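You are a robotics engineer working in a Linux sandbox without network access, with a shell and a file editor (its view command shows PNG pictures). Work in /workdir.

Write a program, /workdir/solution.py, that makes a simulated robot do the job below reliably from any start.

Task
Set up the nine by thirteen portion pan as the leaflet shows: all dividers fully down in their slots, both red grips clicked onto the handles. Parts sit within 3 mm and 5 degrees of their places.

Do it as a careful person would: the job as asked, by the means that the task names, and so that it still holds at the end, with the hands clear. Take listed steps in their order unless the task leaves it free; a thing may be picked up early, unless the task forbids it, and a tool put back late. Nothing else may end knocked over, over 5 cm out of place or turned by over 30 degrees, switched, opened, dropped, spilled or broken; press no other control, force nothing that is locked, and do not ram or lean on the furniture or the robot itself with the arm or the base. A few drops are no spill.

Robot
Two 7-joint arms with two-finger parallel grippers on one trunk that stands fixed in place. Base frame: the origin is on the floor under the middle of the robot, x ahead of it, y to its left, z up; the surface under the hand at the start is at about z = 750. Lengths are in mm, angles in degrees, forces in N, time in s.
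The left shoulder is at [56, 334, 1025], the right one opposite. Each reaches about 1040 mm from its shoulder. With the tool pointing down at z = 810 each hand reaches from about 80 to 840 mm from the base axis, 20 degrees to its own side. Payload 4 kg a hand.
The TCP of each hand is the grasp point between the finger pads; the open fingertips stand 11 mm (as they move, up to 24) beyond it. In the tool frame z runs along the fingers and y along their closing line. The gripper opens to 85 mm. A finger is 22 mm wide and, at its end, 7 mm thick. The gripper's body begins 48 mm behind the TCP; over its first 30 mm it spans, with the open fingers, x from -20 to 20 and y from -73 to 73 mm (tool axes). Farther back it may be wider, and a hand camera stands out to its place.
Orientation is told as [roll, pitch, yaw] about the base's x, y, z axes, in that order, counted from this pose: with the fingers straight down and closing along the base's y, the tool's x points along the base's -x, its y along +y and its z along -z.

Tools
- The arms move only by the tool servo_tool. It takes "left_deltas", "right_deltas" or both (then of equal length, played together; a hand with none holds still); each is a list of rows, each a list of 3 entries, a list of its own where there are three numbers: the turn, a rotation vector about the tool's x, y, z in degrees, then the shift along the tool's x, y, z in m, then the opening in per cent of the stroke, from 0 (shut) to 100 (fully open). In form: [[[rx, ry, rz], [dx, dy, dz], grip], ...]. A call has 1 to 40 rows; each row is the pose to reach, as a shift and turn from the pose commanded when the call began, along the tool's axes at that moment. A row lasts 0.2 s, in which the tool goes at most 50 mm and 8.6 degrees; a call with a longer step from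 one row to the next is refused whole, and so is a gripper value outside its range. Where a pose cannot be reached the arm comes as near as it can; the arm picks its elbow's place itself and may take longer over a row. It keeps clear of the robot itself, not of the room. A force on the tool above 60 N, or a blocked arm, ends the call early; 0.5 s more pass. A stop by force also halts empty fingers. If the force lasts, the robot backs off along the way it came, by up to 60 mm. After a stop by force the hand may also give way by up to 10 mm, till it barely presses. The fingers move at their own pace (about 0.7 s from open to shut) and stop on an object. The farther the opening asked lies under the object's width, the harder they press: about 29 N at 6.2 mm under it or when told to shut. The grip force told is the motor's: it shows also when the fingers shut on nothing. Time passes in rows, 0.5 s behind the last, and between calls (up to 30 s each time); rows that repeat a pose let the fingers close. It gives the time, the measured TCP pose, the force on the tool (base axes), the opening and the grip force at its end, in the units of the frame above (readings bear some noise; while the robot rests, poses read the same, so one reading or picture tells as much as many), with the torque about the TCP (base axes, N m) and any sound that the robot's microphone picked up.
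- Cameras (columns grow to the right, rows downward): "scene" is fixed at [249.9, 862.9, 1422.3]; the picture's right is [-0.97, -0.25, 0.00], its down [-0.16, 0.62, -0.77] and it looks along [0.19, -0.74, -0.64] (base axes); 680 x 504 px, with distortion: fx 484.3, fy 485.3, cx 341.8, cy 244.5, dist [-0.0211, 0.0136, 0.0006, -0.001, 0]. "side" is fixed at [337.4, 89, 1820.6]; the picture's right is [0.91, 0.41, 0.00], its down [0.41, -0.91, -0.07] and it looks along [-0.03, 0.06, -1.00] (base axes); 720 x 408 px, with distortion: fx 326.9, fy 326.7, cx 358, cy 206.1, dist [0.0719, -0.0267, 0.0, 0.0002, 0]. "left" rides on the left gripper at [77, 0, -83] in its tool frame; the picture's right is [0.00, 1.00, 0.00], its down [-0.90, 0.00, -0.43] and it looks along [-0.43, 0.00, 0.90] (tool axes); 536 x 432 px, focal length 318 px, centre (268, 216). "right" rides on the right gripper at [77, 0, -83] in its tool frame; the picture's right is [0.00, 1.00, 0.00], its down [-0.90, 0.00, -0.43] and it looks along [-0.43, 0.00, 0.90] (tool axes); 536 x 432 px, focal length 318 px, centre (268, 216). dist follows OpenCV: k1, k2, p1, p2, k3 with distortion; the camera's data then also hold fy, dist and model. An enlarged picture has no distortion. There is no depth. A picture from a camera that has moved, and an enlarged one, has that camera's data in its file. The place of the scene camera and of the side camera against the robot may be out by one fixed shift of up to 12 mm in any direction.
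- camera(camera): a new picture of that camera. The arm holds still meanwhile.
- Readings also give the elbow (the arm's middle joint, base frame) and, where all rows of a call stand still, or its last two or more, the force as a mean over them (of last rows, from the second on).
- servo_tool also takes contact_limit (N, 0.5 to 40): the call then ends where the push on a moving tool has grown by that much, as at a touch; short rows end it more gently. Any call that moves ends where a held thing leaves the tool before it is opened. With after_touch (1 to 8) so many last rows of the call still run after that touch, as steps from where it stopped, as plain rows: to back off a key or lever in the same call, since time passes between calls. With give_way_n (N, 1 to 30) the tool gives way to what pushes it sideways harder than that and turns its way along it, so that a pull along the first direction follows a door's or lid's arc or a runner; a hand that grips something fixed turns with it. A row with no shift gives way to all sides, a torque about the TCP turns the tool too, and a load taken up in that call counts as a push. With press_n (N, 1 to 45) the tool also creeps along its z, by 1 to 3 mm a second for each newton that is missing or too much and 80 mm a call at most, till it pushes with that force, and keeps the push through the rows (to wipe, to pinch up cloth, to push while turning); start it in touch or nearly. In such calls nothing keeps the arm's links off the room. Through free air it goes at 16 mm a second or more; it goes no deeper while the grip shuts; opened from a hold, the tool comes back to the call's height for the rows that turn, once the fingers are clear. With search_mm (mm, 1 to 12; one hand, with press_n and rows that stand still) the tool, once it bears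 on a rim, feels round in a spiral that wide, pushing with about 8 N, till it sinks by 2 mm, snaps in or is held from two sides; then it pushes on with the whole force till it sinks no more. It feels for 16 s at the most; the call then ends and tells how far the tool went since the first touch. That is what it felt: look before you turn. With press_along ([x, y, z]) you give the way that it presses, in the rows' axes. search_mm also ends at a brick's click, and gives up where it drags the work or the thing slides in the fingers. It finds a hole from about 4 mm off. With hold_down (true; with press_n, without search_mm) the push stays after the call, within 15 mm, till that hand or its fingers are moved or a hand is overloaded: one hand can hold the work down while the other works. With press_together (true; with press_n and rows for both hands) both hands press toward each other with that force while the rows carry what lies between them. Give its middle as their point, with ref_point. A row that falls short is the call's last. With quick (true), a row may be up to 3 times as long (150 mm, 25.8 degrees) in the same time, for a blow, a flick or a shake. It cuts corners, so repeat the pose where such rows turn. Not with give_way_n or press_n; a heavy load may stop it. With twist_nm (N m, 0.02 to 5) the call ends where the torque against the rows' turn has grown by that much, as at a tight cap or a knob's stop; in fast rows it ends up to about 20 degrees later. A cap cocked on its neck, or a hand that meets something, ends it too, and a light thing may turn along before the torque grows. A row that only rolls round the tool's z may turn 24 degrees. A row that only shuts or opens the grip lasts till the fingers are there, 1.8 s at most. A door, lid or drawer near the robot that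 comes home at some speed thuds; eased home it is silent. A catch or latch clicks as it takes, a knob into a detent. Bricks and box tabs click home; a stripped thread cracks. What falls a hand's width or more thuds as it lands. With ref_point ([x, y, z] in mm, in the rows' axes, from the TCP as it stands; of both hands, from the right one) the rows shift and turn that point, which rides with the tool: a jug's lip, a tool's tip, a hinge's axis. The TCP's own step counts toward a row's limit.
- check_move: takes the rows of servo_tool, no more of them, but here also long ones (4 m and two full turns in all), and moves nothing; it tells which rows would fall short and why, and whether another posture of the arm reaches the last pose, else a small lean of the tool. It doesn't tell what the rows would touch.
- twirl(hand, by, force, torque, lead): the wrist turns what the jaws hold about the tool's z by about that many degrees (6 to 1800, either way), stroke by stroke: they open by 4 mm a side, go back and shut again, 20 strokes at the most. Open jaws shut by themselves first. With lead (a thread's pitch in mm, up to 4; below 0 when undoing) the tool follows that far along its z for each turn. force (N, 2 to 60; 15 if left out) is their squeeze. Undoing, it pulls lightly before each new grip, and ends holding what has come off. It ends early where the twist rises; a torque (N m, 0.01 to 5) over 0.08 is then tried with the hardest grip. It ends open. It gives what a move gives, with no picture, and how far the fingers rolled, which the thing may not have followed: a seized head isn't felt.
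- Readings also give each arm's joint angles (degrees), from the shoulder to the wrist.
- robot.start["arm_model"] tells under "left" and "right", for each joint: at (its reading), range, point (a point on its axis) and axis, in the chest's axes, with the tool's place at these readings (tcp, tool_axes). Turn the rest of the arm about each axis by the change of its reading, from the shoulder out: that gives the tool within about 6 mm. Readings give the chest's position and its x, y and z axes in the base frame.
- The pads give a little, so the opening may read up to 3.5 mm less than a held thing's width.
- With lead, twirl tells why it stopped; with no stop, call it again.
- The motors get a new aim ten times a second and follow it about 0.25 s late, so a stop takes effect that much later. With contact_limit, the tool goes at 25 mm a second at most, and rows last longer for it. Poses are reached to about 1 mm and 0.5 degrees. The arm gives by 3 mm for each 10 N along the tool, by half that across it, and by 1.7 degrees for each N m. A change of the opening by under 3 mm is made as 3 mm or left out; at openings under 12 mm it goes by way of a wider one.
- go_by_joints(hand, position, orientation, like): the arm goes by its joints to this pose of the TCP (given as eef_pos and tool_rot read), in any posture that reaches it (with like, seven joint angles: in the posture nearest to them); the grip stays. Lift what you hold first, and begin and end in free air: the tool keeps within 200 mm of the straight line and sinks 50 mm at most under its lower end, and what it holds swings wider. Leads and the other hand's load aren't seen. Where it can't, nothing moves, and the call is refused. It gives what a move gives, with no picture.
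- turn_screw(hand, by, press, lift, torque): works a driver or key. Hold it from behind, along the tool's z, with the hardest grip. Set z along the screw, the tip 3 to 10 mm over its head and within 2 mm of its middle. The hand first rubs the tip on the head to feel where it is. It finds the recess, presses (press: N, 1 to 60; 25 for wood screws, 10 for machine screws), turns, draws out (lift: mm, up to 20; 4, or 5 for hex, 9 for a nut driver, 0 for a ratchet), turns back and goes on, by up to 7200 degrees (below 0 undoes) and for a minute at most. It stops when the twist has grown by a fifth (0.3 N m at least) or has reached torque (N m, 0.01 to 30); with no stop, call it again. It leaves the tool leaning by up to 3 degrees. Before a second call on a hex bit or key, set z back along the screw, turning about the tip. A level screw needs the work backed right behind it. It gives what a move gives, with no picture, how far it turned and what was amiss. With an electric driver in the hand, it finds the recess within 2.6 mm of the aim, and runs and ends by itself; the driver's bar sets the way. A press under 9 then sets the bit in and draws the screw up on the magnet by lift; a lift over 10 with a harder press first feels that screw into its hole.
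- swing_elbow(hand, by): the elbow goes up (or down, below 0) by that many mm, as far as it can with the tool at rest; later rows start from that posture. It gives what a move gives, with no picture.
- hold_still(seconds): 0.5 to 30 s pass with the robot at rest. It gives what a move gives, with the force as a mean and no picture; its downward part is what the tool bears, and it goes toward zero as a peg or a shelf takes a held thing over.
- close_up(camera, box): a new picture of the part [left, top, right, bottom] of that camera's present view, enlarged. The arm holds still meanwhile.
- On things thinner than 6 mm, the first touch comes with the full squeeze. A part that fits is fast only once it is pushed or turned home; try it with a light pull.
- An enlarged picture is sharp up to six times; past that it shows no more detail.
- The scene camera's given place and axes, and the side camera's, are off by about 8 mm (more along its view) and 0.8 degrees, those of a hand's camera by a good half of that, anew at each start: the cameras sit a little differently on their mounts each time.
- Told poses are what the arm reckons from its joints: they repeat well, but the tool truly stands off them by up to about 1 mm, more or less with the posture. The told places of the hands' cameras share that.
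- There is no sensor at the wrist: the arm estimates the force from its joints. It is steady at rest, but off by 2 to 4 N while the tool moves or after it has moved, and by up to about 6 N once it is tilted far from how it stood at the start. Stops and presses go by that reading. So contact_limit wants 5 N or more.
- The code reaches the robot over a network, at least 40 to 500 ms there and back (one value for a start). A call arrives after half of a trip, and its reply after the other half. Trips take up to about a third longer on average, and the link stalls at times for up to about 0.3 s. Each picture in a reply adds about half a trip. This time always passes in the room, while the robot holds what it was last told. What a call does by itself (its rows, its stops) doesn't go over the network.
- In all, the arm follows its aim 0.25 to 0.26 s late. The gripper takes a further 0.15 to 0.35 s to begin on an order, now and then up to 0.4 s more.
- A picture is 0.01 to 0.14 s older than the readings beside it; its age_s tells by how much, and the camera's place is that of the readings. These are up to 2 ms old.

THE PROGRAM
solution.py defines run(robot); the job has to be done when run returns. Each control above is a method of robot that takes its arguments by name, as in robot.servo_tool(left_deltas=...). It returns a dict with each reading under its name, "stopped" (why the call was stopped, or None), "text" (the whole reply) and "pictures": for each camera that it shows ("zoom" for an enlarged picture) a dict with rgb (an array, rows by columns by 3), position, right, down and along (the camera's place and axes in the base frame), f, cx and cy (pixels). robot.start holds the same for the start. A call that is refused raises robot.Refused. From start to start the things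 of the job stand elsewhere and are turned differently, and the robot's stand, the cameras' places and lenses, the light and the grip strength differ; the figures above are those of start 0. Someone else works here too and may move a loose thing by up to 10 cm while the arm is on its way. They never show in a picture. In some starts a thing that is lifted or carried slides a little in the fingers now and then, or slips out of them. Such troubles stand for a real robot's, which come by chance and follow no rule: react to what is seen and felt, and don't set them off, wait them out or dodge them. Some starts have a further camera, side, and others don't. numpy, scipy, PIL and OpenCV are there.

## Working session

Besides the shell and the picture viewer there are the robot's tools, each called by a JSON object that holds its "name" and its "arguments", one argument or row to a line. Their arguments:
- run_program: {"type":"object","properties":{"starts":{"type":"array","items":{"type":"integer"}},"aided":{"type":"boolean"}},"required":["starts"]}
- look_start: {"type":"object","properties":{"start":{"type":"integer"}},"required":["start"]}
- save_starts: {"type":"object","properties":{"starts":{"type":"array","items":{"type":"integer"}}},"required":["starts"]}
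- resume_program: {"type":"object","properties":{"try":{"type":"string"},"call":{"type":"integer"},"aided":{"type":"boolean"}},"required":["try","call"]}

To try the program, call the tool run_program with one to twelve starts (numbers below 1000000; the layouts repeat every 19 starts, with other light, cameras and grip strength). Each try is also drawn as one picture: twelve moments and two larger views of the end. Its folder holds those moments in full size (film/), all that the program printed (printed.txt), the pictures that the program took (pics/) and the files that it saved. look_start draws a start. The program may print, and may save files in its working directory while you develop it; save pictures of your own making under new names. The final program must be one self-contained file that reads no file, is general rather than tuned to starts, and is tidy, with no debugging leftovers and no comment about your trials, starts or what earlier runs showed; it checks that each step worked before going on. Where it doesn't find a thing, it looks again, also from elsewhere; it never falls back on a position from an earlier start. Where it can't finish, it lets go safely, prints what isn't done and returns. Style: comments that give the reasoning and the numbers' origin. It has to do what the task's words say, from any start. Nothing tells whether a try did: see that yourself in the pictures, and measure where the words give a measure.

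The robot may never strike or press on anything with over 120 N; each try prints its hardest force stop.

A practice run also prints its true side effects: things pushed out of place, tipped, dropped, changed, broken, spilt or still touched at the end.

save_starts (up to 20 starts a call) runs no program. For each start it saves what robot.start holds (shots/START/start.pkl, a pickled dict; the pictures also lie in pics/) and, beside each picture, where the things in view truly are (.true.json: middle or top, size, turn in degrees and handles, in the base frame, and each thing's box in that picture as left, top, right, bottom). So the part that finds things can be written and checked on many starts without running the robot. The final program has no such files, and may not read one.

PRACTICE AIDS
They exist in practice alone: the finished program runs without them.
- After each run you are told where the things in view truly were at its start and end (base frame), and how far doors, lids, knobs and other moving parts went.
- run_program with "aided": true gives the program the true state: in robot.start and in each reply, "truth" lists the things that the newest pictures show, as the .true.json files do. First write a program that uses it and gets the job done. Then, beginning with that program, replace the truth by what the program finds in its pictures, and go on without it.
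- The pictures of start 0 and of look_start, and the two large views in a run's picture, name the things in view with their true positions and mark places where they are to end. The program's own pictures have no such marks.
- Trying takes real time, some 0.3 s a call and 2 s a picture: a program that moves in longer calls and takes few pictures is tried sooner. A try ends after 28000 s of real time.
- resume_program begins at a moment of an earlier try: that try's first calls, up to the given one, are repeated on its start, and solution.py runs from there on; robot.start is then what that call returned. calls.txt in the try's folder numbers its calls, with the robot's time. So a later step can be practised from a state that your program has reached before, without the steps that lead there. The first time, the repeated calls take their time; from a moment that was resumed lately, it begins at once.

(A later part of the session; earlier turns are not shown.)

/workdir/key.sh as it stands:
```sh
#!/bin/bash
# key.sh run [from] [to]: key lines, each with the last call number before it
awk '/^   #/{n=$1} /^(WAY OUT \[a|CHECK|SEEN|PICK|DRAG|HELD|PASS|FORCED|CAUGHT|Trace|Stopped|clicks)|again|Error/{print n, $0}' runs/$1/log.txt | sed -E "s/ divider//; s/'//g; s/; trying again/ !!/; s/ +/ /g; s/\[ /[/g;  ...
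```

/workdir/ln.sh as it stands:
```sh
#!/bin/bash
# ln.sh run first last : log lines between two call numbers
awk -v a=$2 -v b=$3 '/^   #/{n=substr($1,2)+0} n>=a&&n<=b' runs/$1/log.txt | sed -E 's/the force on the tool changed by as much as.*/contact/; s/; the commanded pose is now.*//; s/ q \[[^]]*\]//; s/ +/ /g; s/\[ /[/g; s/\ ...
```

{"name": "run_program", "arguments": {
  "starts": [153,154,155,156,157,158,159,160,161,162],
  "aided": true
}}

```text
start 153: the program ran to its end; ended at 1187 s after 570 calls; force stops 0; side effects: none; picture: runs/031_start153/film.png
truly, at the start (base frame, mm): portion pan middle [604.0, 19.0, 789.0], turned -90.0 degrees; long divider middle [554.0, 352.0, 793.0], turned 0.0 degrees; long divider middle [554.0, 312.0, 793.0], turned 0.0 degrees; long divider middle [554.0, 272.0, 793.0], turned 0.0 degrees; short divider middle [496.0, -231.0, 793.0], turned 0.0 degrees; short divider middle [496.0, -261.0, 793.0], turned 0.0 degrees; short divider middle [496.0, -291.0, 793.0], turned 0.0 degrees; short divider middle [496.0, -321.0, 793.0], turned 0.0 degrees; short divider middle [496.0, -351.0, 793.0], turned 0.0 degrees; short divider middle [496.0, -381.0, 793.0], turned 0.0 degrees; silicone grip middle [386.0, 35.0, 771.0], turned 167.0 degrees; silicone grip middle [419.0, -88.0, 771.0], turned 0.0 degrees; short divider holder middle [496.0, -306.0, 773.0], turned -90.0 degrees; beech pastry board middle [554.0, -3.0, 756.0], turned -90.0 degrees; long divider holder middle [554.0, 312.0, 773.0], turned -90.0 degrees
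truly, at the end (base frame, mm): portion pan middle [605.0, 19.0, 789.0], turned -90.0 degrees; long divider middle [548.0, 19.0, 789.0], turned -90.0 degrees; long divider middle [605.0, 19.0, 789.0], turned -90.0 degrees; long divider middle [663.0, 19.0, 789.0], turned -90.0 degrees; short divider middle [605.0, 138.0, 789.0], turned 0.0 degrees; short divider middle [606.0, 91.0, 789.0], turned 0.0 degrees; short divider middle [606.0, 43.0, 789.0], turned 0.0 degrees; short divider middle [606.0, -4.0, 789.0], turned 0.0 degrees; short divider middle [606.0, -51.0, 789.0], turned 0.0 degrees; short divider middle [606.0, -99.0, 789.0], turned 0.0 degrees; silicone grip middle [605.0, 219.0, 812.0], turned 90.0 degrees; silicone grip middle [605.0, -181.0, 812.0], turned -90.0 degrees; plastic measure middle [610.0, -684.0, 753.0], turned 178.0 degrees; short divider holder middle [496.0, -306.0, 773.0], turned -90.0 degrees; long divider holder middle [554.0, 312.0, 773.0], turned -90.0 degrees
a long divider slipped out of the left hand; trying again
a short divider slipped out of the right hand; trying again
a short divider slipped out of the right hand; trying again
a short divider slipped out of the right hand; trying again
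a short divider slipped out of the right hand; trying again
a grip slipped out of the right hand; trying again
All nine dividers are down in their slots and both grips have clicked on.

start 154: the program ran to its end; ended at 1374 s after 602 calls; force stops 0; side effects: none; picture: runs/031_start154/film.png
truly, at the start (base frame, mm): portion pan middle [492.0, 9.0, 789.0], turned -90.0 degrees; long divider middle [443.0, 342.0, 793.0], turned 0.0 degrees; long divider middle [443.0, 302.0, 793.0], turned 0.0 degrees; long divider middle [443.0, 262.0, 793.0], turned 0.0 degrees; short divider middle [383.0, -240.0, 793.0], turned 0.0 degrees; short divider middle [383.0, -270.0, 793.0], turned 0.0 degrees; short divider middle [383.0, -300.0, 793.0], turned 0.0 degrees; short divider middle [383.0, -330.0, 793.0], turned 0.0 degrees; short divider middle [383.0, -360.0, 793.0], turned 0.0 degrees; short divider middle [383.0, -390.0, 793.0], turned 0.0 degrees; silicone grip middle [288.0, 75.0, 771.0], turned 24.0 degrees; silicone grip middle [295.0, -31.0, 771.0], turned -100.0 degrees; beech pastry board middle [442.0, -13.0, 756.0], turned -90.0 degrees; short divider holder middle [383.0, -315.0, 773.0], turned -90.0 degrees; long divider holder middle [443.0, 302.0, 773.0], turned -90.0 degrees; pan leaflet middle [747.0, -23.0, 883.0], turned -90.0 degrees
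truly, at the end (base frame, mm): portion pan middle [493.0, 9.0, 789.0], turned -90.0 degrees; long divider middle [436.0, 9.0, 789.0], turned -90.0 degrees; long divider middle [493.0, 9.0, 789.0], turned -90.0 degrees; long divider middle [550.0, 9.0, 789.0], turned 90.0 degrees; short divider middle [493.0, 127.0, 789.0], turned 0.0 degrees; short divider middle [494.0, 79.0, 789.0], turned 0.0 degrees; short divider middle [493.0, 32.0, 789.0], turned 0.0 degrees; short divider middle [493.0, -15.0, 789.0], turned 0.0 degrees; short divider middle [493.0, -62.0, 789.0], turned 0.0 degrees; short divider middle [492.0, -109.0, 789.0], turned 0.0 degrees; silicone grip middle [493.0, 209.0, 812.0], turned 90.0 degrees; silicone grip middle [493.0, -191.0, 812.0], turned -90.0 degrees; plastic measure middle [510.0, -734.0, 753.0], turned 178.0 degrees; short divider holder middle [383.0, -316.0, 773.0], turned -90.0 degrees; plastic measure middle [690.0, -711.0, 752.0], turned 10.0 degrees; long divider holder middle [443.0, 302.0, 773.0], turned -90.0 degrees
a long divider slipped out of the left hand; trying again
a long divider slipped out of the left hand; trying again
a short divider slipped out of the right hand; trying again
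a short divider slipped out of the right hand; trying again
a grip slipped out of the left hand; trying again
All nine dividers are down in their slots and both grips have clicked on.

start 155: the program ran to its end; ended at 1890 s after 695 calls; force stops 0; side effects: none; picture: runs/031_start155/film.png
truly, at the start (base frame, mm): portion pan middle [450.0, 94.0, 789.0], turned -90.0 degrees; long divider middle [400.0, 427.0, 793.0], turned 0.0 degrees; long divider middle [400.0, 387.0, 793.0], turned 0.0 degrees; long divider middle [400.0, 347.0, 793.0], turned 0.0 degrees; short divider middle [342.0, -156.0, 793.0], turned 0.0 degrees; short divider middle [342.0, -186.0, 793.0], turned 0.0 degrees; short divider middle [342.0, -216.0, 793.0], turned 0.0 degrees; short divider middle [342.0, -246.0, 793.0], turned 0.0 degrees; short divider middle [342.0, -276.0, 793.0], turned 0.0 degrees; short divider middle [343.0, -306.0, 793.0], turned 0.0 degrees; silicone grip middle [240.0, 180.0, 771.0], turned 140.0 degrees; silicone grip middle [253.0, 5.0, 771.0], turned 137.0 degrees; long divider holder middle [400.0, 387.0, 773.0], turned -90.0 degrees; pan leaflet middle [744.0, 179.0, 883.0], turned -85.0 degrees; beech pastry board middle [400.0, 72.0, 756.0], turned -90.0 degrees; short divider holder middle [342.0, -231.0, 773.0], turned -90.0 degrees
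truly, at the end (base frame, mm): portion pan middle [450.0, 94.0, 789.0], turned -90.0 degrees; long divider middle [393.0, 94.0, 789.0], turned -90.0 degrees; long divider middle [450.0, 94.0, 789.0], turned -90.0 degrees; long divider middle [508.0, 94.0, 789.0], turned 90.0 degrees; short divider middle [450.0, 212.0, 789.0], turned 0.0 degrees; short divider middle [450.0, 165.0, 789.0], turned 0.0 degrees; short divider middle [451.0, 117.0, 789.0], turned 0.0 degrees; short divider middle [450.0, 70.0, 789.0], turned 0.0 degrees; short divider middle [450.0, 23.0, 789.0], turned 0.0 degrees; short divider middle [451.0, -25.0, 789.0], turned 0.0 degrees; silicone grip middle [450.0, 294.0, 812.0], turned 90.0 degrees; silicone grip middle [451.0, -106.0, 812.0], turned 90.0 degrees; plastic measure middle [460.0, -584.0, 753.0], turned 178.0 degrees; long divider holder middle [400.0, 387.0, 773.0], turned -90.0 degrees; plastic measure middle [640.0, -560.0, 752.0], turned 10.0 degrees; plastic measure middle [620.0, -692.0, 753.0], turned -5.0 degrees
a long divider slipped out of the left hand; trying again
a short divider slipped out of the right hand; trying again
the fingers missed the short divider; trying again
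a short divider slipped out of the right hand; trying again
a grip slipped out of the right hand; trying again
All nine dividers are down in their slots and both grips have clicked on.

start 156: the program ran to its end; ended at 1383 s after 620 calls; force stops 0; side effects: none; picture: runs/031_start156/film.png
truly, at the start (base frame, mm): portion pan middle [599.0, -41.0, 789.0], turned -90.0 degrees; long divider middle [549.0, 292.0, 793.0], turned 0.0 degrees; long divider middle [549.0, 252.0, 793.0], turned 0.0 degrees; long divider middle [549.0, 212.0, 793.0], turned 0.0 degrees; short divider middle [491.0, -291.0, 793.0], turned 0.0 degrees; short divider middle [491.0, -321.0, 793.0], turned 0.0 degrees; short divider middle [491.0, -351.0, 793.0], turned 0.0 degrees; short divider middle [491.0, -381.0, 793.0], turned 0.0 degrees; short divider middle [491.0, -411.0, 793.0], turned 0.0 degrees; short divider middle [491.0, -441.0, 793.0], turned 0.0 degrees; silicone grip middle [397.0, 99.0, 771.0], turned -16.0 degrees; silicone grip middle [448.0, -135.0, 771.0], turned 13.0 degrees; short divider holder middle [491.0, -366.0, 773.0], turned -90.0 degrees; beech pastry board middle [549.0, -63.0, 756.0], turned -90.0 degrees; long divider holder middle [549.0, 252.0, 773.0], turned -90.0 degrees
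truly, at the end (base frame, mm): portion pan middle [600.0, -41.0, 789.0], turned -90.0 degrees; long divider middle [543.0, -41.0, 789.0], turned -90.0 degrees; long divider middle [600.0, -41.0, 789.0], turned -90.0 degrees; long divider middle [657.0, -42.0, 789.0], turned -90.0 degrees; short divider middle [600.0, 76.0, 789.0], turned 0.0 degrees; short divider middle [600.0, 29.0, 789.0], turned 0.0 degrees; short divider middle [600.0, -17.0, 789.0], turned 0.0 degrees; short divider middle [600.0, -64.0, 789.0], turned 0.0 degrees; short divider middle [600.0, -112.0, 789.0], turned 180.0 degrees; short divider middle [600.0, -160.0, 789.0], turned 0.0 degrees; silicone grip middle [600.0, 159.0, 812.0], turned -91.0 degrees; silicone grip middle [600.0, -241.0, 812.0], turned 90.0 degrees; short divider holder middle [491.0, -365.0, 773.0], turned -90.0 degrees; plastic measure middle [610.0, -734.0, 753.0], turned 178.0 degrees
a long divider slipped out of the left hand; trying again
a long divider slipped out of the left hand; trying again
a short divider slipped out of the right hand; trying again
a short divider slipped out of the right hand; trying again
a grip slipped out of the left hand; trying again
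All nine dividers are down in their slots and both grips have clicked on.

start 157: the program ran to its end; ended at 1433 s after 594 calls; force stops 0; side effects: none; picture: runs/031_start157/film.png
truly, at the start (base frame, mm): portion pan middle [498.0, 203.0, 789.0], turned -89.0 degrees; long divider middle [444.0, 535.0, 793.0], turned 1.0 degrees; long divider middle [444.0, 495.0, 793.0], turned 1.0 degrees; long divider middle [445.0, 455.0, 793.0], turned 1.0 degrees; short divider middle [394.0, -49.0, 793.0], turned 1.0 degrees; short divider middle [394.0, -79.0, 793.0], turned 1.0 degrees; short divider middle [394.0, -109.0, 793.0], turned 1.0 degrees; short divider middle [395.0, -139.0, 793.0], turned 1.0 degrees; short divider middle [395.0, -169.0, 793.0], turned 1.0 degrees; short divider middle [396.0, -199.0, 793.0], turned 1.0 degrees; silicone grip middle [317.0, 246.0, 771.0], turned -44.0 degrees; silicone grip middle [302.0, 56.0, 771.0], turned -176.0 degrees; short divider holder middle [395.0, -124.0, 773.0], turned -89.0 degrees; long divider holder middle [444.0, 495.0, 773.0], turned -89.0 degrees; beech pastry board middle [449.0, 180.0, 756.0], turned -89.0 degrees; pan leaflet middle [773.0, 181.0, 883.0], turned -96.0 degrees
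truly, at the end (base frame, mm): portion pan middle [499.0, 203.0, 789.0], turned -89.0 degrees; long divider middle [442.0, 202.0, 789.0], turned -89.0 degrees; long divider middle [499.0, 203.0, 789.0], turned 91.0 degrees; long divider middle [556.0, 203.0, 789.0], turned -89.0 degrees; short divider middle [498.0, 321.0, 789.0], turned 1.0 degrees; short divider middle [498.0, 273.0, 789.0], turned 1.0 degrees; short divider middle [499.0, 226.0, 789.0], turned 1.0 degrees; short divider middle [499.0, 179.0, 789.0], turned 1.0 degrees; short divider middle [500.0, 133.0, 789.0], turned 1.0 degrees; short divider middle [501.0, 85.0, 789.0], turned 1.0 degrees; silicone grip middle [496.0, 403.0, 812.0], turned -89.0 degrees; silicone grip middle [501.0, 3.0, 812.0], turned -89.0 degrees; long divider holder middle [450.0, 505.0, 773.0], turned -88.0 degrees; plastic measure middle [510.0, -534.0, 753.0], turned 178.0 degrees; plastic measure middle [670.0, -642.0, 753.0], turned -5.0 degrees; plastic measure middle [690.0, -510.0, 752.0], turned 10.0 degrees
a long divider slipped out of the left hand; trying again
a long divider slipped out of the left hand; trying again
a short divider slipped out of the right hand; trying again
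a short divider slipped out of the right hand; trying again
a grip slipped out of the left hand; trying again
All nine dividers are down in their slots and both grips have clicked on.

start 158: the program ran to its end; ended at 1081 s after 542 calls; force stops 0; side effects: none; picture: runs/031_start158/film.png
truly, at the start (base frame, mm): portion pan middle [595.0, 34.0, 789.0], turned -90.0 degrees; long divider middle [547.0, 368.0, 793.0], turned 0.0 degrees; long divider middle [547.0, 328.0, 793.0], turned 0.0 degrees; long divider middle [547.0, 288.0, 793.0], turned 0.0 degrees; short divider middle [486.0, -215.0, 793.0], turned 0.0 degrees; short divider middle [485.0, -245.0, 793.0], turned 0.0 degrees; short divider middle [485.0, -275.0, 793.0], turned 0.0 degrees; short divider middle [485.0, -305.0, 793.0], turned 0.0 degrees; short divider middle [485.0, -335.0, 793.0], turned 0.0 degrees; short divider middle [485.0, -365.0, 793.0], turned 0.0 degrees; silicone grip middle [386.0, 135.0, 771.0], turned 17.0 degrees; silicone grip middle [418.0, -19.0, 771.0], turned -59.0 degrees; beech pastry board middle [545.0, 13.0, 756.0], turned -90.0 degrees; short divider holder middle [485.0, -290.0, 773.0], turned -90.0 degrees; long divider holder middle [547.0, 328.0, 773.0], turned -90.0 degrees
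truly, at the end (base frame, mm): portion pan middle [596.0, 34.0, 789.0], turned -90.0 degrees; long divider middle [539.0, 35.0, 789.0], turned -90.0 degrees; long divider middle [596.0, 35.0, 789.0], turned -90.0 degrees; long divider middle [653.0, 34.0, 789.0], turned -90.0 degrees; short divider middle [597.0, 153.0, 789.0], turned 0.0 degrees; short divider middle [597.0, 105.0, 789.0], turned 0.0 degrees; short divider middle [597.0, 58.0, 789.0], turned 0.0 degrees; short divider middle [596.0, 11.0, 789.0], turned 0.0 degrees; short divider middle [596.0, -36.0, 789.0], turned 0.0 degrees; short divider middle [596.0, -83.0, 789.0], turned 0.0 degrees; silicone grip middle [597.0, 234.0, 812.0], turned 90.0 degrees; silicone grip middle [595.0, -166.0, 812.0], turned -90.0 degrees; plastic measure middle [610.0, -684.0, 753.0], turned 178.0 degrees; long divider holder middle [547.0, 328.0, 773.0], turned -90.0 degrees; short divider holder middle [485.0, -289.0, 773.0], turned -90.0 degrees
a long divider slipped out of the left hand; trying again
a short divider slipped out of the right hand; trying again
a short divider slipped out of the right hand; trying again
a grip slipped out of the left hand; trying again
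All nine dividers are down in their slots and both grips have clicked on.

start 159: the program ran to its end; ended at 1330 s after 596 calls; force stops 0; side effects: none; picture: runs/031_start159/film.png
truly, at the start (base frame, mm): portion pan middle [498.0, 48.0, 789.0], turned -89.0 degrees; long divider middle [443.0, 380.0, 793.0], turned 1.0 degrees; long divider middle [444.0, 340.0, 793.0], turned 1.0 degrees; long divider middle [444.0, 300.0, 793.0], turned 1.0 degrees; short divider middle [393.0, -204.0, 793.0], turned 1.0 degrees; short divider middle [393.0, -234.0, 793.0], turned 1.0 degrees; short divider middle [393.0, -264.0, 793.0], turned 1.0 degrees; short divider middle [394.0, -294.0, 793.0], turned 1.0 degrees; short divider middle [394.0, -324.0, 793.0], turned 1.0 degrees; short divider middle [395.0, -354.0, 793.0], turned 1.0 degrees; silicone grip middle [275.0, 124.0, 771.0], turned 1.0 degrees; silicone grip middle [294.0, -141.0, 771.0], turned -128.0 degrees; short divider holder middle [394.0, -279.0, 773.0], turned -89.0 degrees; beech pastry board middle [448.0, 25.0, 756.0], turned -89.0 degrees; long divider holder middle [444.0, 340.0, 773.0], turned -89.0 degrees; pan leaflet middle [787.0, 37.0, 883.0], turned -92.0 degrees
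truly, at the end (base frame, mm): portion pan middle [498.0, 48.0, 789.0], turned -89.0 degrees; long divider middle [441.0, 47.0, 789.0], turned -89.0 degrees; long divider middle [498.0, 48.0, 789.0], turned 91.0 degrees; long divider middle [555.0, 48.0, 789.0], turned -89.0 degrees; short divider middle [497.0, 165.0, 789.0], turned 1.0 degrees; short divider middle [497.0, 118.0, 789.0], turned 1.0 degrees; short divider middle [498.0, 71.0, 789.0], turned 1.0 degrees; short divider middle [499.0, 24.0, 789.0], turned 1.0 degrees; short divider middle [499.0, -24.0, 789.0], turned 1.0 degrees; short divider middle [500.0, -71.0, 789.0], turned 1.0 degrees; silicone grip middle [495.0, 248.0, 812.0], turned 91.0 degrees; silicone grip middle [501.0, -152.0, 812.0], turned -90.0 degrees; plastic measure middle [510.0, -684.0, 753.0], turned 178.0 degrees; long divider holder middle [444.0, 341.0, 773.0], turned -89.0 degrees; plastic measure middle [690.0, -660.0, 752.0], turned 10.0 degrees; plastic measure middle [670.0, -792.0, 753.0], turned -5.0 degrees
a long divider slipped out of the left hand; trying again
the right hand did not get to [518.  25. 887.]; trying again
the short divider was not seen in the right hand; trying again
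a short divider slipped out of the right hand; trying again
a grip slipped out of the left hand; trying again
All nine dividers are down in their slots and both grips have clicked on.

start 160: the program ran to its end; ended at 1328 s after 573 calls; force stops 0; side effects: none; picture: runs/031_start160/film.png
truly, at the start (base frame, mm): portion pan middle [446.0, 0.0, 789.0], turned -90.0 degrees; long divider middle [396.0, 333.0, 793.0], turned 0.0 degrees; long divider middle [396.0, 293.0, 793.0], turned 0.0 degrees; long divider middle [396.0, 253.0, 793.0], turned 0.0 degrees; short divider middle [338.0, -250.0, 793.0], turned 0.0 degrees; short divider middle [338.0, -280.0, 793.0], turned 0.0 degrees; short divider middle [338.0, -310.0, 793.0], turned 0.0 degrees; short divider middle [338.0, -340.0, 793.0], turned 0.0 degrees; short divider middle [338.0, -370.0, 793.0], turned 0.0 degrees; short divider middle [338.0, -400.0, 793.0], turned 0.0 degrees; silicone grip middle [222.0, 71.0, 771.0], turned -11.0 degrees; silicone grip middle [241.0, -101.0, 771.0], turned -159.0 degrees; short divider holder middle [338.0, -325.0, 773.0], turned -90.0 degrees; beech pastry board middle [396.0, -22.0, 756.0], turned -90.0 degrees; long divider holder middle [396.0, 293.0, 773.0], turned -90.0 degrees; pan leaflet middle [726.0, 9.0, 883.0], turned -82.0 degrees
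truly, at the end (base frame, mm): portion pan middle [446.0, 0.0, 789.0], turned -90.0 degrees; long divider middle [389.0, 0.0, 789.0], turned -90.0 degrees; long divider middle [446.0, 0.0, 789.0], turned -90.0 degrees; long divider middle [504.0, 0.0, 789.0], turned -90.0 degrees; short divider middle [446.0, 118.0, 789.0], turned 0.0 degrees; short divider middle [447.0, 71.0, 789.0], turned 0.0 degrees; short divider middle [447.0, 24.0, 789.0], turned 0.0 degrees; short divider middle [446.0, -24.0, 789.0], turned 0.0 degrees; short divider middle [446.0, -71.0, 789.0], turned 0.0 degrees; short divider middle [446.0, -118.0, 789.0], turned 0.0 degrees; silicone grip middle [446.0, 200.0, 812.0], turned -90.0 degrees; silicone grip middle [446.0, -200.0, 812.0], turned -90.0 degrees; plastic measure middle [460.0, -734.0, 753.0], turned 178.0 degrees; plastic measure middle [640.0, -710.0, 752.0], turned 10.0 degrees; short divider holder middle [338.0, -322.0, 773.0], turned -90.0 degrees; long divider holder middle [396.0, 293.0, 773.0], turned -90.0 degrees
a long divider slipped out of the left hand; trying again
a short divider slipped out of the right hand; trying again
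a short divider slipped out of the right hand; trying again
a short divider slipped out of the right hand; trying again
a grip slipped out of the right hand; trying again
All nine dividers are down in their slots and both grips have clicked on.

start 161: the program ran to its end; ended at 1556 s after 727 calls; force stops 0; side effects: none; picture: runs/031_start161/film.png
truly, at the start (base frame, mm): portion pan middle [595.0, 93.0, 789.0], turned -90.0 degrees; long divider middle [545.0, 426.0, 793.0], turned 0.0 degrees; long divider middle [545.0, 386.0, 793.0], turned 0.0 degrees; long divider middle [545.0, 346.0, 793.0], turned 0.0 degrees; short divider middle [487.0, -157.0, 793.0], turned 0.0 degrees; short divider middle [487.0, -187.0, 793.0], turned 0.0 degrees; short divider middle [487.0, -217.0, 793.0], turned 0.0 degrees; short divider middle [487.0, -247.0, 793.0], turned 0.0 degrees; short divider middle [487.0, -277.0, 793.0], turned 0.0 degrees; short divider middle [487.0, -307.0, 793.0], turned 0.0 degrees; silicone grip middle [399.0, 112.0, 771.0], turned 48.0 degrees; silicone grip middle [404.0, -81.0, 771.0], turned 88.0 degrees; short divider holder middle [487.0, -232.0, 773.0], turned -90.0 degrees; beech pastry board middle [545.0, 71.0, 756.0], turned -90.0 degrees; long divider holder middle [545.0, 386.0, 773.0], turned -90.0 degrees
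truly, at the end (base frame, mm): portion pan middle [596.0, 93.0, 789.0], turned -90.0 degrees; long divider middle [539.0, 94.0, 789.0], turned -90.0 degrees; long divider middle [596.0, 93.0, 789.0], turned -90.0 degrees; long divider middle [654.0, 93.0, 789.0], turned -90.0 degrees; short divider middle [597.0, 211.0, 789.0], turned 0.0 degrees; short divider middle [596.0, 165.0, 789.0], turned 0.0 degrees; short divider middle [596.0, 117.0, 789.0], turned 0.0 degrees; short divider middle [596.0, 70.0, 789.0], turned 0.0 degrees; short divider middle [596.0, 23.0, 789.0], turned 0.0 degrees; short divider middle [596.0, -24.0, 789.0], turned 0.0 degrees; silicone grip middle [595.0, -107.0, 812.0], turned 90.0 degrees; silicone grip middle [596.0, 293.0, 812.0], turned 90.0 degrees; plastic measure middle [610.0, -634.0, 753.0], turned 178.0 degrees; long divider holder middle [545.0, 391.0, 773.0], turned -90.0 degrees
a long divider slipped out of the left hand; trying again
a short divider slipped out of the right hand; trying again
a short divider slipped out of the left hand; trying again
a short divider slipped out of the right hand; trying again
a grip slipped out of the left hand; trying again
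the grip is not home in its place; trying again
All nine dividers are down in their slots and both grips have clicked on.

start 162: the program ran to its end; ended at 1348 s after 547 calls; force stops 0; side effects: none; picture: runs/031_start162/film.png
truly, at the start (base frame, mm): portion pan middle [502.0, 185.0, 789.0], turned -90.0 degrees; long divider middle [450.0, 517.0, 793.0], turned 0.0 degrees; long divider middle [450.0, 477.0, 793.0], turned 0.0 degrees; long divider middle [450.0, 437.0, 793.0], turned 0.0 degrees; short divider middle [395.0, -66.0, 793.0], turned 0.0 degrees; short divider middle [395.0, -96.0, 793.0], turned 0.0 degrees; short divider middle [395.0, -126.0, 793.0], turned 0.0 degrees; short divider middle [395.0, -156.0, 793.0], turned 0.0 degrees; short divider middle [395.0, -186.0, 793.0], turned 0.0 degrees; short divider middle [396.0, -216.0, 793.0], turned 0.0 degrees; silicone grip middle [306.0, 319.0, 771.0], turned 73.0 degrees; silicone grip middle [311.0, 119.0, 771.0], turned -79.0 degrees; short divider holder middle [395.0, -141.0, 773.0], turned -90.0 degrees; beech pastry board middle [452.0, 162.0, 756.0], turned -90.0 degrees; long divider holder middle [450.0, 477.0, 773.0], turned -90.0 degrees
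truly, at the end (base frame, mm): portion pan middle [502.0, 185.0, 789.0], turned -90.0 degrees; long divider middle [512.0, 167.0, 829.0], turned 27.0 degrees; long divider middle [501.0, 184.0, 789.0], turned -90.0 degrees; long divider middle [559.0, 185.0, 789.0], turned -90.0 degrees; short divider middle [395.0, -66.0, 793.0], turned 0.0 degrees; short divider middle [395.0, -96.0, 793.0], turned 0.0 degrees; short divider middle [395.0, -126.0, 793.0], turned 0.0 degrees; short divider middle [395.0, -156.0, 793.0], turned 0.0 degrees; short divider middle [395.0, -186.0, 793.0], turned 0.0 degrees; short divider middle [396.0, -216.0, 793.0], turned 0.0 degrees; silicone grip middle [306.0, 319.0, 771.0], turned 73.0 degrees; silicone grip middle [311.0, 119.0, 771.0], turned -79.0 degrees; plastic measure middle [510.0, -534.0, 753.0], turned 178.0 degrees; plastic measure middle [670.0, -642.0, 753.0], turned -5.0 degrees; plastic measure middle [690.0, -511.0, 752.0], turned 10.0 degrees
a long divider slipped out of the left hand; trying again
the divider sticks in its slot; trying again
the divider sticks in its slot; trying again
the divider sticks in its slot; trying again
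the divider sticks in its slot; trying again
the fingers met something on their way to the long divider; trying again
the divider sticks in its slot; trying again
the divider sticks in its slot; trying again
the divider sticks in its slot; trying again
the divider sticks in its slot; trying again
the divider sticks in its slot; trying again
Stopped, as the divider sticks in its slot. Not in place: 1 x long divider, 6 x short divider, 2 x grip.
```

```bash
cd /workdir && ./key.sh 031_start162 1 30; grep -n "sticks" runs/031_start162/log.txt | head -2; echo; ./key.sh 031_start159 | grep -B4 -A6 "did not get"; echo; ./key.sh 031_start161 | tail -16
```

```text
#115 FORCED DROP row 2 of 6
#116 a long slipped out of the left hand !!
#138 SEEN long [-49.9 336.1 28.9] x [-1. -0. -0.] z [-0. 0.1 1.] 0.6 err [1 1 -2] tilt 6
#138 PICK long left [451.9 519.8 790.9] {roll 0 along 0 lean 0 depth 25 skew 0}
#157 the sticks in its slot !!
#176 HELD [0.8 -0.1 -0.6] [-0.4 0.1 0.] 0.71 err [1 0 -1] tilt 0
#196 the sticks in its slot !!
#220 SEEN long [16.5 -35.4 54.3] x [0.8 0.6 0.] z [0.6 -0.8 0.] 0.8 err [1 -1 -1] tilt 90
#223 PICK long right [519.4 148.4 816.3] {roll 0 along 0 lean 5 depth 15 skew -45}
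#242 the sticks in its slot !!
#258 HELD [-1.3 -1.1 -0.8] [2.6 -0.1 0.] 0.63 err [1 -1 -1] tilt 0
#278 the sticks in its slot !!
#303 SEEN long [-18.6 20. 64.6] x [0.9 0.5 -0.1] z [-0.5 0.9 0.] 0.8 err [1 -1 0] tilt 88
#303 PICK long left [484.2 203.5 826.6] {roll 0 along 0 lean 0 depth 25 skew 30}
#308 the fingers met something on their way to the long !!
#328 SEEN long [-18.1 19.6 64.4] x [-0.9 -0.5 0.1] z [-0.5 0.9 0.] 0.79 err [1 -1 -1] tilt 88
#328 PICK long left [484.6 203.4 826.4] {roll 0 along -14 lean 5 depth 15 skew -30}
#347 the sticks in its slot !!
#365 HELD [-0.8 -0.1 -1.3] [-0.1 1.8 0.1] 0.69 err [1 0 -2] tilt 1
#381 the sticks in its slot !!
#405 SEEN long [15.4 -28. 66.] x [0.8 0.5 -0.1] z [0.5 -0.9 -0.] 0.78 err [1 -1 -1] tilt 93
#408 PICK long right [517.8 155.7 828.] {roll 0 along 0 lean 0 depth 25 skew -45}
#427 the sticks in its slot !!
#445 HELD [-1.8 -0.4 1.] [1.7 0.3 -0.3] 0.61 err [1 -2 0] tilt 1
#462 the sticks in its slot !!
#487 SEEN long [12.5 22. 65.8] x [0.9 -0.5 -0.1] z [0.5 0.9 -0.] 0.77 err [1 -1 -1] tilt 93
#487 PICK long left [515.2 205.5 827.8] {roll 0 along 0 lean 0 depth 25 skew 45}
#509 the sticks in its slot !!
#527 HELD [-1.3 0. 2.9] [-0.1 0.4 -0.] 0.69 err [1 -1 0] tilt 1
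#540 Stopped as the sticks in its slot. Not in place 1 x long divider 6 x short divider 2 x grip.
210:the divider sticks in its slot; trying again
263:the divider sticks in its slot; trying again

#100 PICK long left [460.2 106.4 796.8] {roll -90 along 0 lean 0 depth 11 skew 0}
#118 HELD [-0.5 -0.8 0.1] [-1.2 0.1 0.] 0.58 err [0 0 -2] tilt 44
#118 PASS right {roll 0 along 47 lean 0 depth 25 skew 0}
#314 FORCED DROP row 5 of 13
#315 the right hand did not get to [518. 25. 887.] !!
#331 HELD [-16.2 0.2 -16.2] [-0.2 -7. 0.5] 0.34 err [10 2 1] tilt 5
#331 the short was not seen in the right hand !!
#353 SEEN short [-28.3 8. 74.3] x [1. -0.3 -0.] z [0. 0. 1.] 0.8 err [-1 1 -1] tilt 1
#353 PICK short left [469.2 56.3 836.3] {roll 0 along -21 lean 0 depth 25 skew 0}
#433 FORCED DROP row 7 of 12
#434 a short slipped out of the right hand !!

#623 CHECK [0.8 -0.2 -1.7] [-1.3 -0.1 0.2] 0.94 err [1 -1 -2] tilt 0
#633 SEEN grip [-175.3 148.9 8.5] x [-1. -0. -0.] z [-0. -0. 1.] 0.9 err [1 0 0] tilt 0
#633 PICK grip left [421.1 242.7 770.5] {roll 0 along 0 lean 0 depth 16.5 skew 0}
#639 FORCED DROP row 3 of 9
#640 a grip slipped out of the left hand !!
#652 SEEN grip [-74.3 181.6 39.7] x [-0.6 -0.1 -0.8] z [-0.8 -0. 0.6] 0.7 err [2 0 -1] tilt 50
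#652 PICK grip left [522.6 274.9 801.7] {roll 0 along -22 lean -20 depth 11 skew 15}
#664 clicks 0 2.170534362851754
#670 clicks 0 -1.1689817031581242
#676 clicks 0 7.336795738610931
#684 CHECK [4.5 1.3 3.7] [-8.2 -6.6 0.5] 0.96 err [1 -1 -1] tilt 11
#696 the grip is not home in its place !!
#706 SEEN grip [7.8 201.2 54.] x [-1. -0. -0.1] z [-0.1 0.1 1.] 0.94 err [2 0 -1] tilt 11
#706 PICK grip left [605.6 294.2 816.] {roll 0 along 0 lean 0 depth 16.5 skew 0}
#718 clicks 1 -1.8076662739531457
#725 CHECK [-0.2 0.1 -1.5] [0. -0. 0.2] 0.9 err [2 0 -2] tilt 0
```

```bash
cd /workdir && ./ln.sh 031_start162 138 158 210; ./ln.sh 031_start162 186 197 210
```

```text
 #138 camera left 
SEEN long divider [-49.9 336.1 28.9] x [-1. -0. -0.] z [-0. 0.1 1. ] 0.6 err [1 1 -2] tilt 6
PICK long divider left [451.9 519.8 790.9] {'roll': 0, 'along': 0, 'lean': 0, 'depth': 25, 'skew': 0}
 #139 313s l [451. 530.2 866.6] [8 1 -180] F [-1 0 0] w 16.0 
 #140 camera left 
last look [0. 1. -0.] 0.43 [0.9]
 #141 314s l [451.6 527.9 857. ] [8 1 -180] F [0 1 0] w 16.0 
 #142 317s l [452. 522.5 812.2] [8 1 -180] F [-1 0 0] w 16.0 cl7 
 #143 318s l [452. 522.5 812.7] [8 1 -180] F [-1 0 1] w 2.0 
WAY OUT []
 #144 322s l [451.8 522. 888.2] [8 1 -180] F [0 -1 -5] w 2.0 cl20 
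 #145 327s l [444.5 183.4 886.9] [0 0 90] F [0 1 -4] w 2.0 
post cost 2.1
 #146 334s r [289.1 150.3 1088.7] [38 21 -75] F [-1 0 -1] w 85.1 
 #147 close_up right [168, 234, 361, 390] 
 #148 close_up right [167, 41, 361, 197] 
watch [0.3 0.4 2.9] [-0.1 -0.7 0. ] 0.66 rim [0.5 0.9]
 #149 336s l [445.2 184.2 862.9] [0 1 90] F [0 -1 0] w 2.0 
 #150 close_up right [164, 233, 347, 381] 
 #151 close_up right [162, 48, 347, 197] 
watch [-0.4 0.4 0. ] [0.3 -0.1 -0. ] 0.7 rim [0.8 0.9]
entry error [0.2 0.2] [-0.4 0.3] [-0.7 0.2]
 #152 340s l [445.3 183.7 844.1] [0 1 90] F [2 0 0] w 2.0 cl7 
 #153 close_up right [159, 233, 336, 375] 
 #154 close_up right [158, 55, 336, 198] 
watch [0.2 0.5 -0. ] [0.2 0. 0. ] 0.72 rim [0.7 0.9]
engaged [34.6 35.2] 0.0 [0. 0.]
 #155 342s l [445.7 183.4 839.2] [0 1 90] F [2 2 1] w 2.0 cl10 ["stopped in row 4 (left hand): contact
 #156 344s l [445.7 183.1 839.2] [0 1 90] F [2 1 0] w 2.0 cl8 ["stopped in row 6 (left hand): contact
seat 30.038673563087286
 #157 346s l [444.7 183.4 884.2] [0 1 90] F [0 1 -3] w 2.0 
the divider sticks in its slot; trying again
 #158 353s r [417.5 -600.5 1057.7] [0 0 180] F [-1 0 -2] w 85.1 
 #186 close_up right [163, 50, 347, 198] 
watch [0.1 0.5 -0.3] [0.6 0. 0.1] 0.7 rim [-0.2 -0. ]
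entry error [0.4 0.4] [1.3 -0. ] [0.1 0.2]
 #187 433s l [446.3 183.1 862.8] [0 1 91] F [0 2 0] w 2.0 
 #188 close_up right [163, 235, 348, 384] 
 #189 close_up right [163, 51, 347, 199] 
watch [0.2 0.7 0.3] [0.5 0. 0.1] 0.69 rim [-0.2 -0. ]
entry error [-0.2 -0.2] [-1.2 -0.8] [0.2 -0.3]
 #190 435s l [444.7 183.4 863.2] [0 1 91] F [1 1 0] w 2.0 
 #191 438s l [445.5 183.3 843.9] [0 1 91] F [1 1 0] w 2.0 cl7 
 #192 close_up right [159, 234, 336, 377] 
 #193 close_up right [158, 57, 335, 199] 
watch [-0.2 0.6 -0.3] [0.6 0. 0. ] 0.71 rim [-0.2 -0. ]
engaged [35.1 34.4] 0.0 [0. 0.]
 #194 440s l [445.9 183.4 839.3] [0 1 90] F [-1 1 2] w 2.0 cl10 ["stopped in row 4 (left hand): contact
 #195 442s l [445.6 183.1 839.3] [0 1 90] F [1 1 0] w 2.0 cl8 ["stopped in row 6 (left hand): contact
seat 30.131299630798594
 #196 444s l [444.6 183.1 884.4] [0 0 90] F [-1 0 -5] w 2.0 
the divider sticks in its slot; trying again
 #197 451s r [421. -598.5 1057.8] [0 0 180] F [-2 1 1] w 85.1 
```

```bash
cd /workdir && grep -E "^seat|^engaged|CAUGHT" runs/031_start162/log.txt | tr '\n' ';'; grep -E "lens|pan moved" runs/031_start162/log.txt | head -12; python rp.py 3 500 031_start162:153,154,160,192,193,199
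```

```text
engaged [34.2 35.4] 0.0 [0. 0.];seat -0.007408339324001645;engaged [36.  34.5] 0.0 [0. 0.];seat 0.35567204125970875;engaged [34.6 35.2] 0.0 [0. 0.];seat 30.038673563087286;engaged [35.1 34.4] 0.0 [0. 0.];seat 30.131299630798594;engaged [35.4 35.8] 0.0 [0. 0.];seat 23.282645441751356;engaged [36.4 33.4] 0.0 [0. 0.];seat 19.89883528781752;engaged [34.7 36.1] 0.0 [0. 0.];seat 22.656467807028662;engaged [35.4 33.4] 0.0 [0. 0.];seat 18.638144102155593;engaged [35.7 34.6] 0.0 [0. 0.];seat 20.088457605747067;engaged [34.5 35.3] 0.0 [0. 0.];seat 20.607205197904705;engaged [35.6 34.6] 0.0 [0. 0.];seat 17.896379529763863;engaged [34.4 33.6] 0.0 [0. 0.];seat 19.920729262365057;left lens [ 0.8 -2.9  7.9 -0.1  0.   0.3  0.1] [502.7 184.2] 0.13915417762088828
right lens [ 2.2 -0.   4.3  0.   0.3 -0.2 -0.2] [502.4 184.5] 0.40985708625027817
pan moved [-0.2 -0.2] 0.0
pan moved [ 0.1 -0.2] 0.0
pan moved [ 0.1 -0.2] 0.02
pan moved [-0.4  0.3] -0.07
pan moved [0.2 0.6] 0.35
pan moved [ 0.2 -0.6] -0.32
pan moved [-0.   0.1] 0.29
pan moved [-0.2 -0.2] -0.26
pan moved [ 0.3 -0.3] 0.01
pan moved [-0.1  0.4] -0.03Traceback (most recent call last):
  File "/workdir/rp.py", line 29, in <module>
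    for n in (ns.split(',') if ns else P): ims.append(P[int(n)][1]['rgb'][...,::-1]); names.append(f'{d} {n}')
                                                      ~^^^^^^^^
KeyError: 160
```

View /workdir/v/a.png

```text
The path /workdir/v/a.png does not exist. Please provide a valid path.
```

```bash
cd /workdir && grep -E "camera|close_up" runs/031_start162/log.txt | awk '{printf "%s%s ",$1,substr($2,1,2)}' | tr ' ' '\n' | awk -F'#' '{n=$2+0} n>150&&n<250' | tr '\n' ' '; ./ln.sh 031_start162 238 242 170; python rp.py 3 500 031_start162:153,154,192,193
```

```text
#151cl #153cl #154cl #161ca #165ca #168ca #176ca #179cl #180cl #182cl #183cl #185cl #186cl #188cl #189cl #192cl #193cl #203ca #206ca #209ca #212ca #214ca #216ca #218ca #220ca #223ca #225ca #232cl #233cl #235cl #236cl #238cl #239cl #246ca  #238 close_up left [199, 54, 377, 197] 
 #239 close_up left [199, 232, 376, 375] 
watch [-0.2 -0.8 -0.3] [0.3 0.1 -0. ] 0.65 rim [-0.4 -0.2]
engaged [35.4 35.8] 0.0 [0. 0.]
 #240 554s r [445.2 182.1 854.3] [0 5 -90] F [-1 -1 2] w 2.0 cl10 ["stopped in row 4 (right hand): contact
 #241 557s r [445. 181.6 846.6] [0 5 -90] F [-3 -1 2] w 2.0 cl8 ["stopped in row 13 (right hand): contact
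seat 23.282645441751356
 #242 559s r [445.4 181.8 898.8] [0 5 -90] F [-2 -2 0] w 2.0 
the divider sticks in its slot; trying again
```

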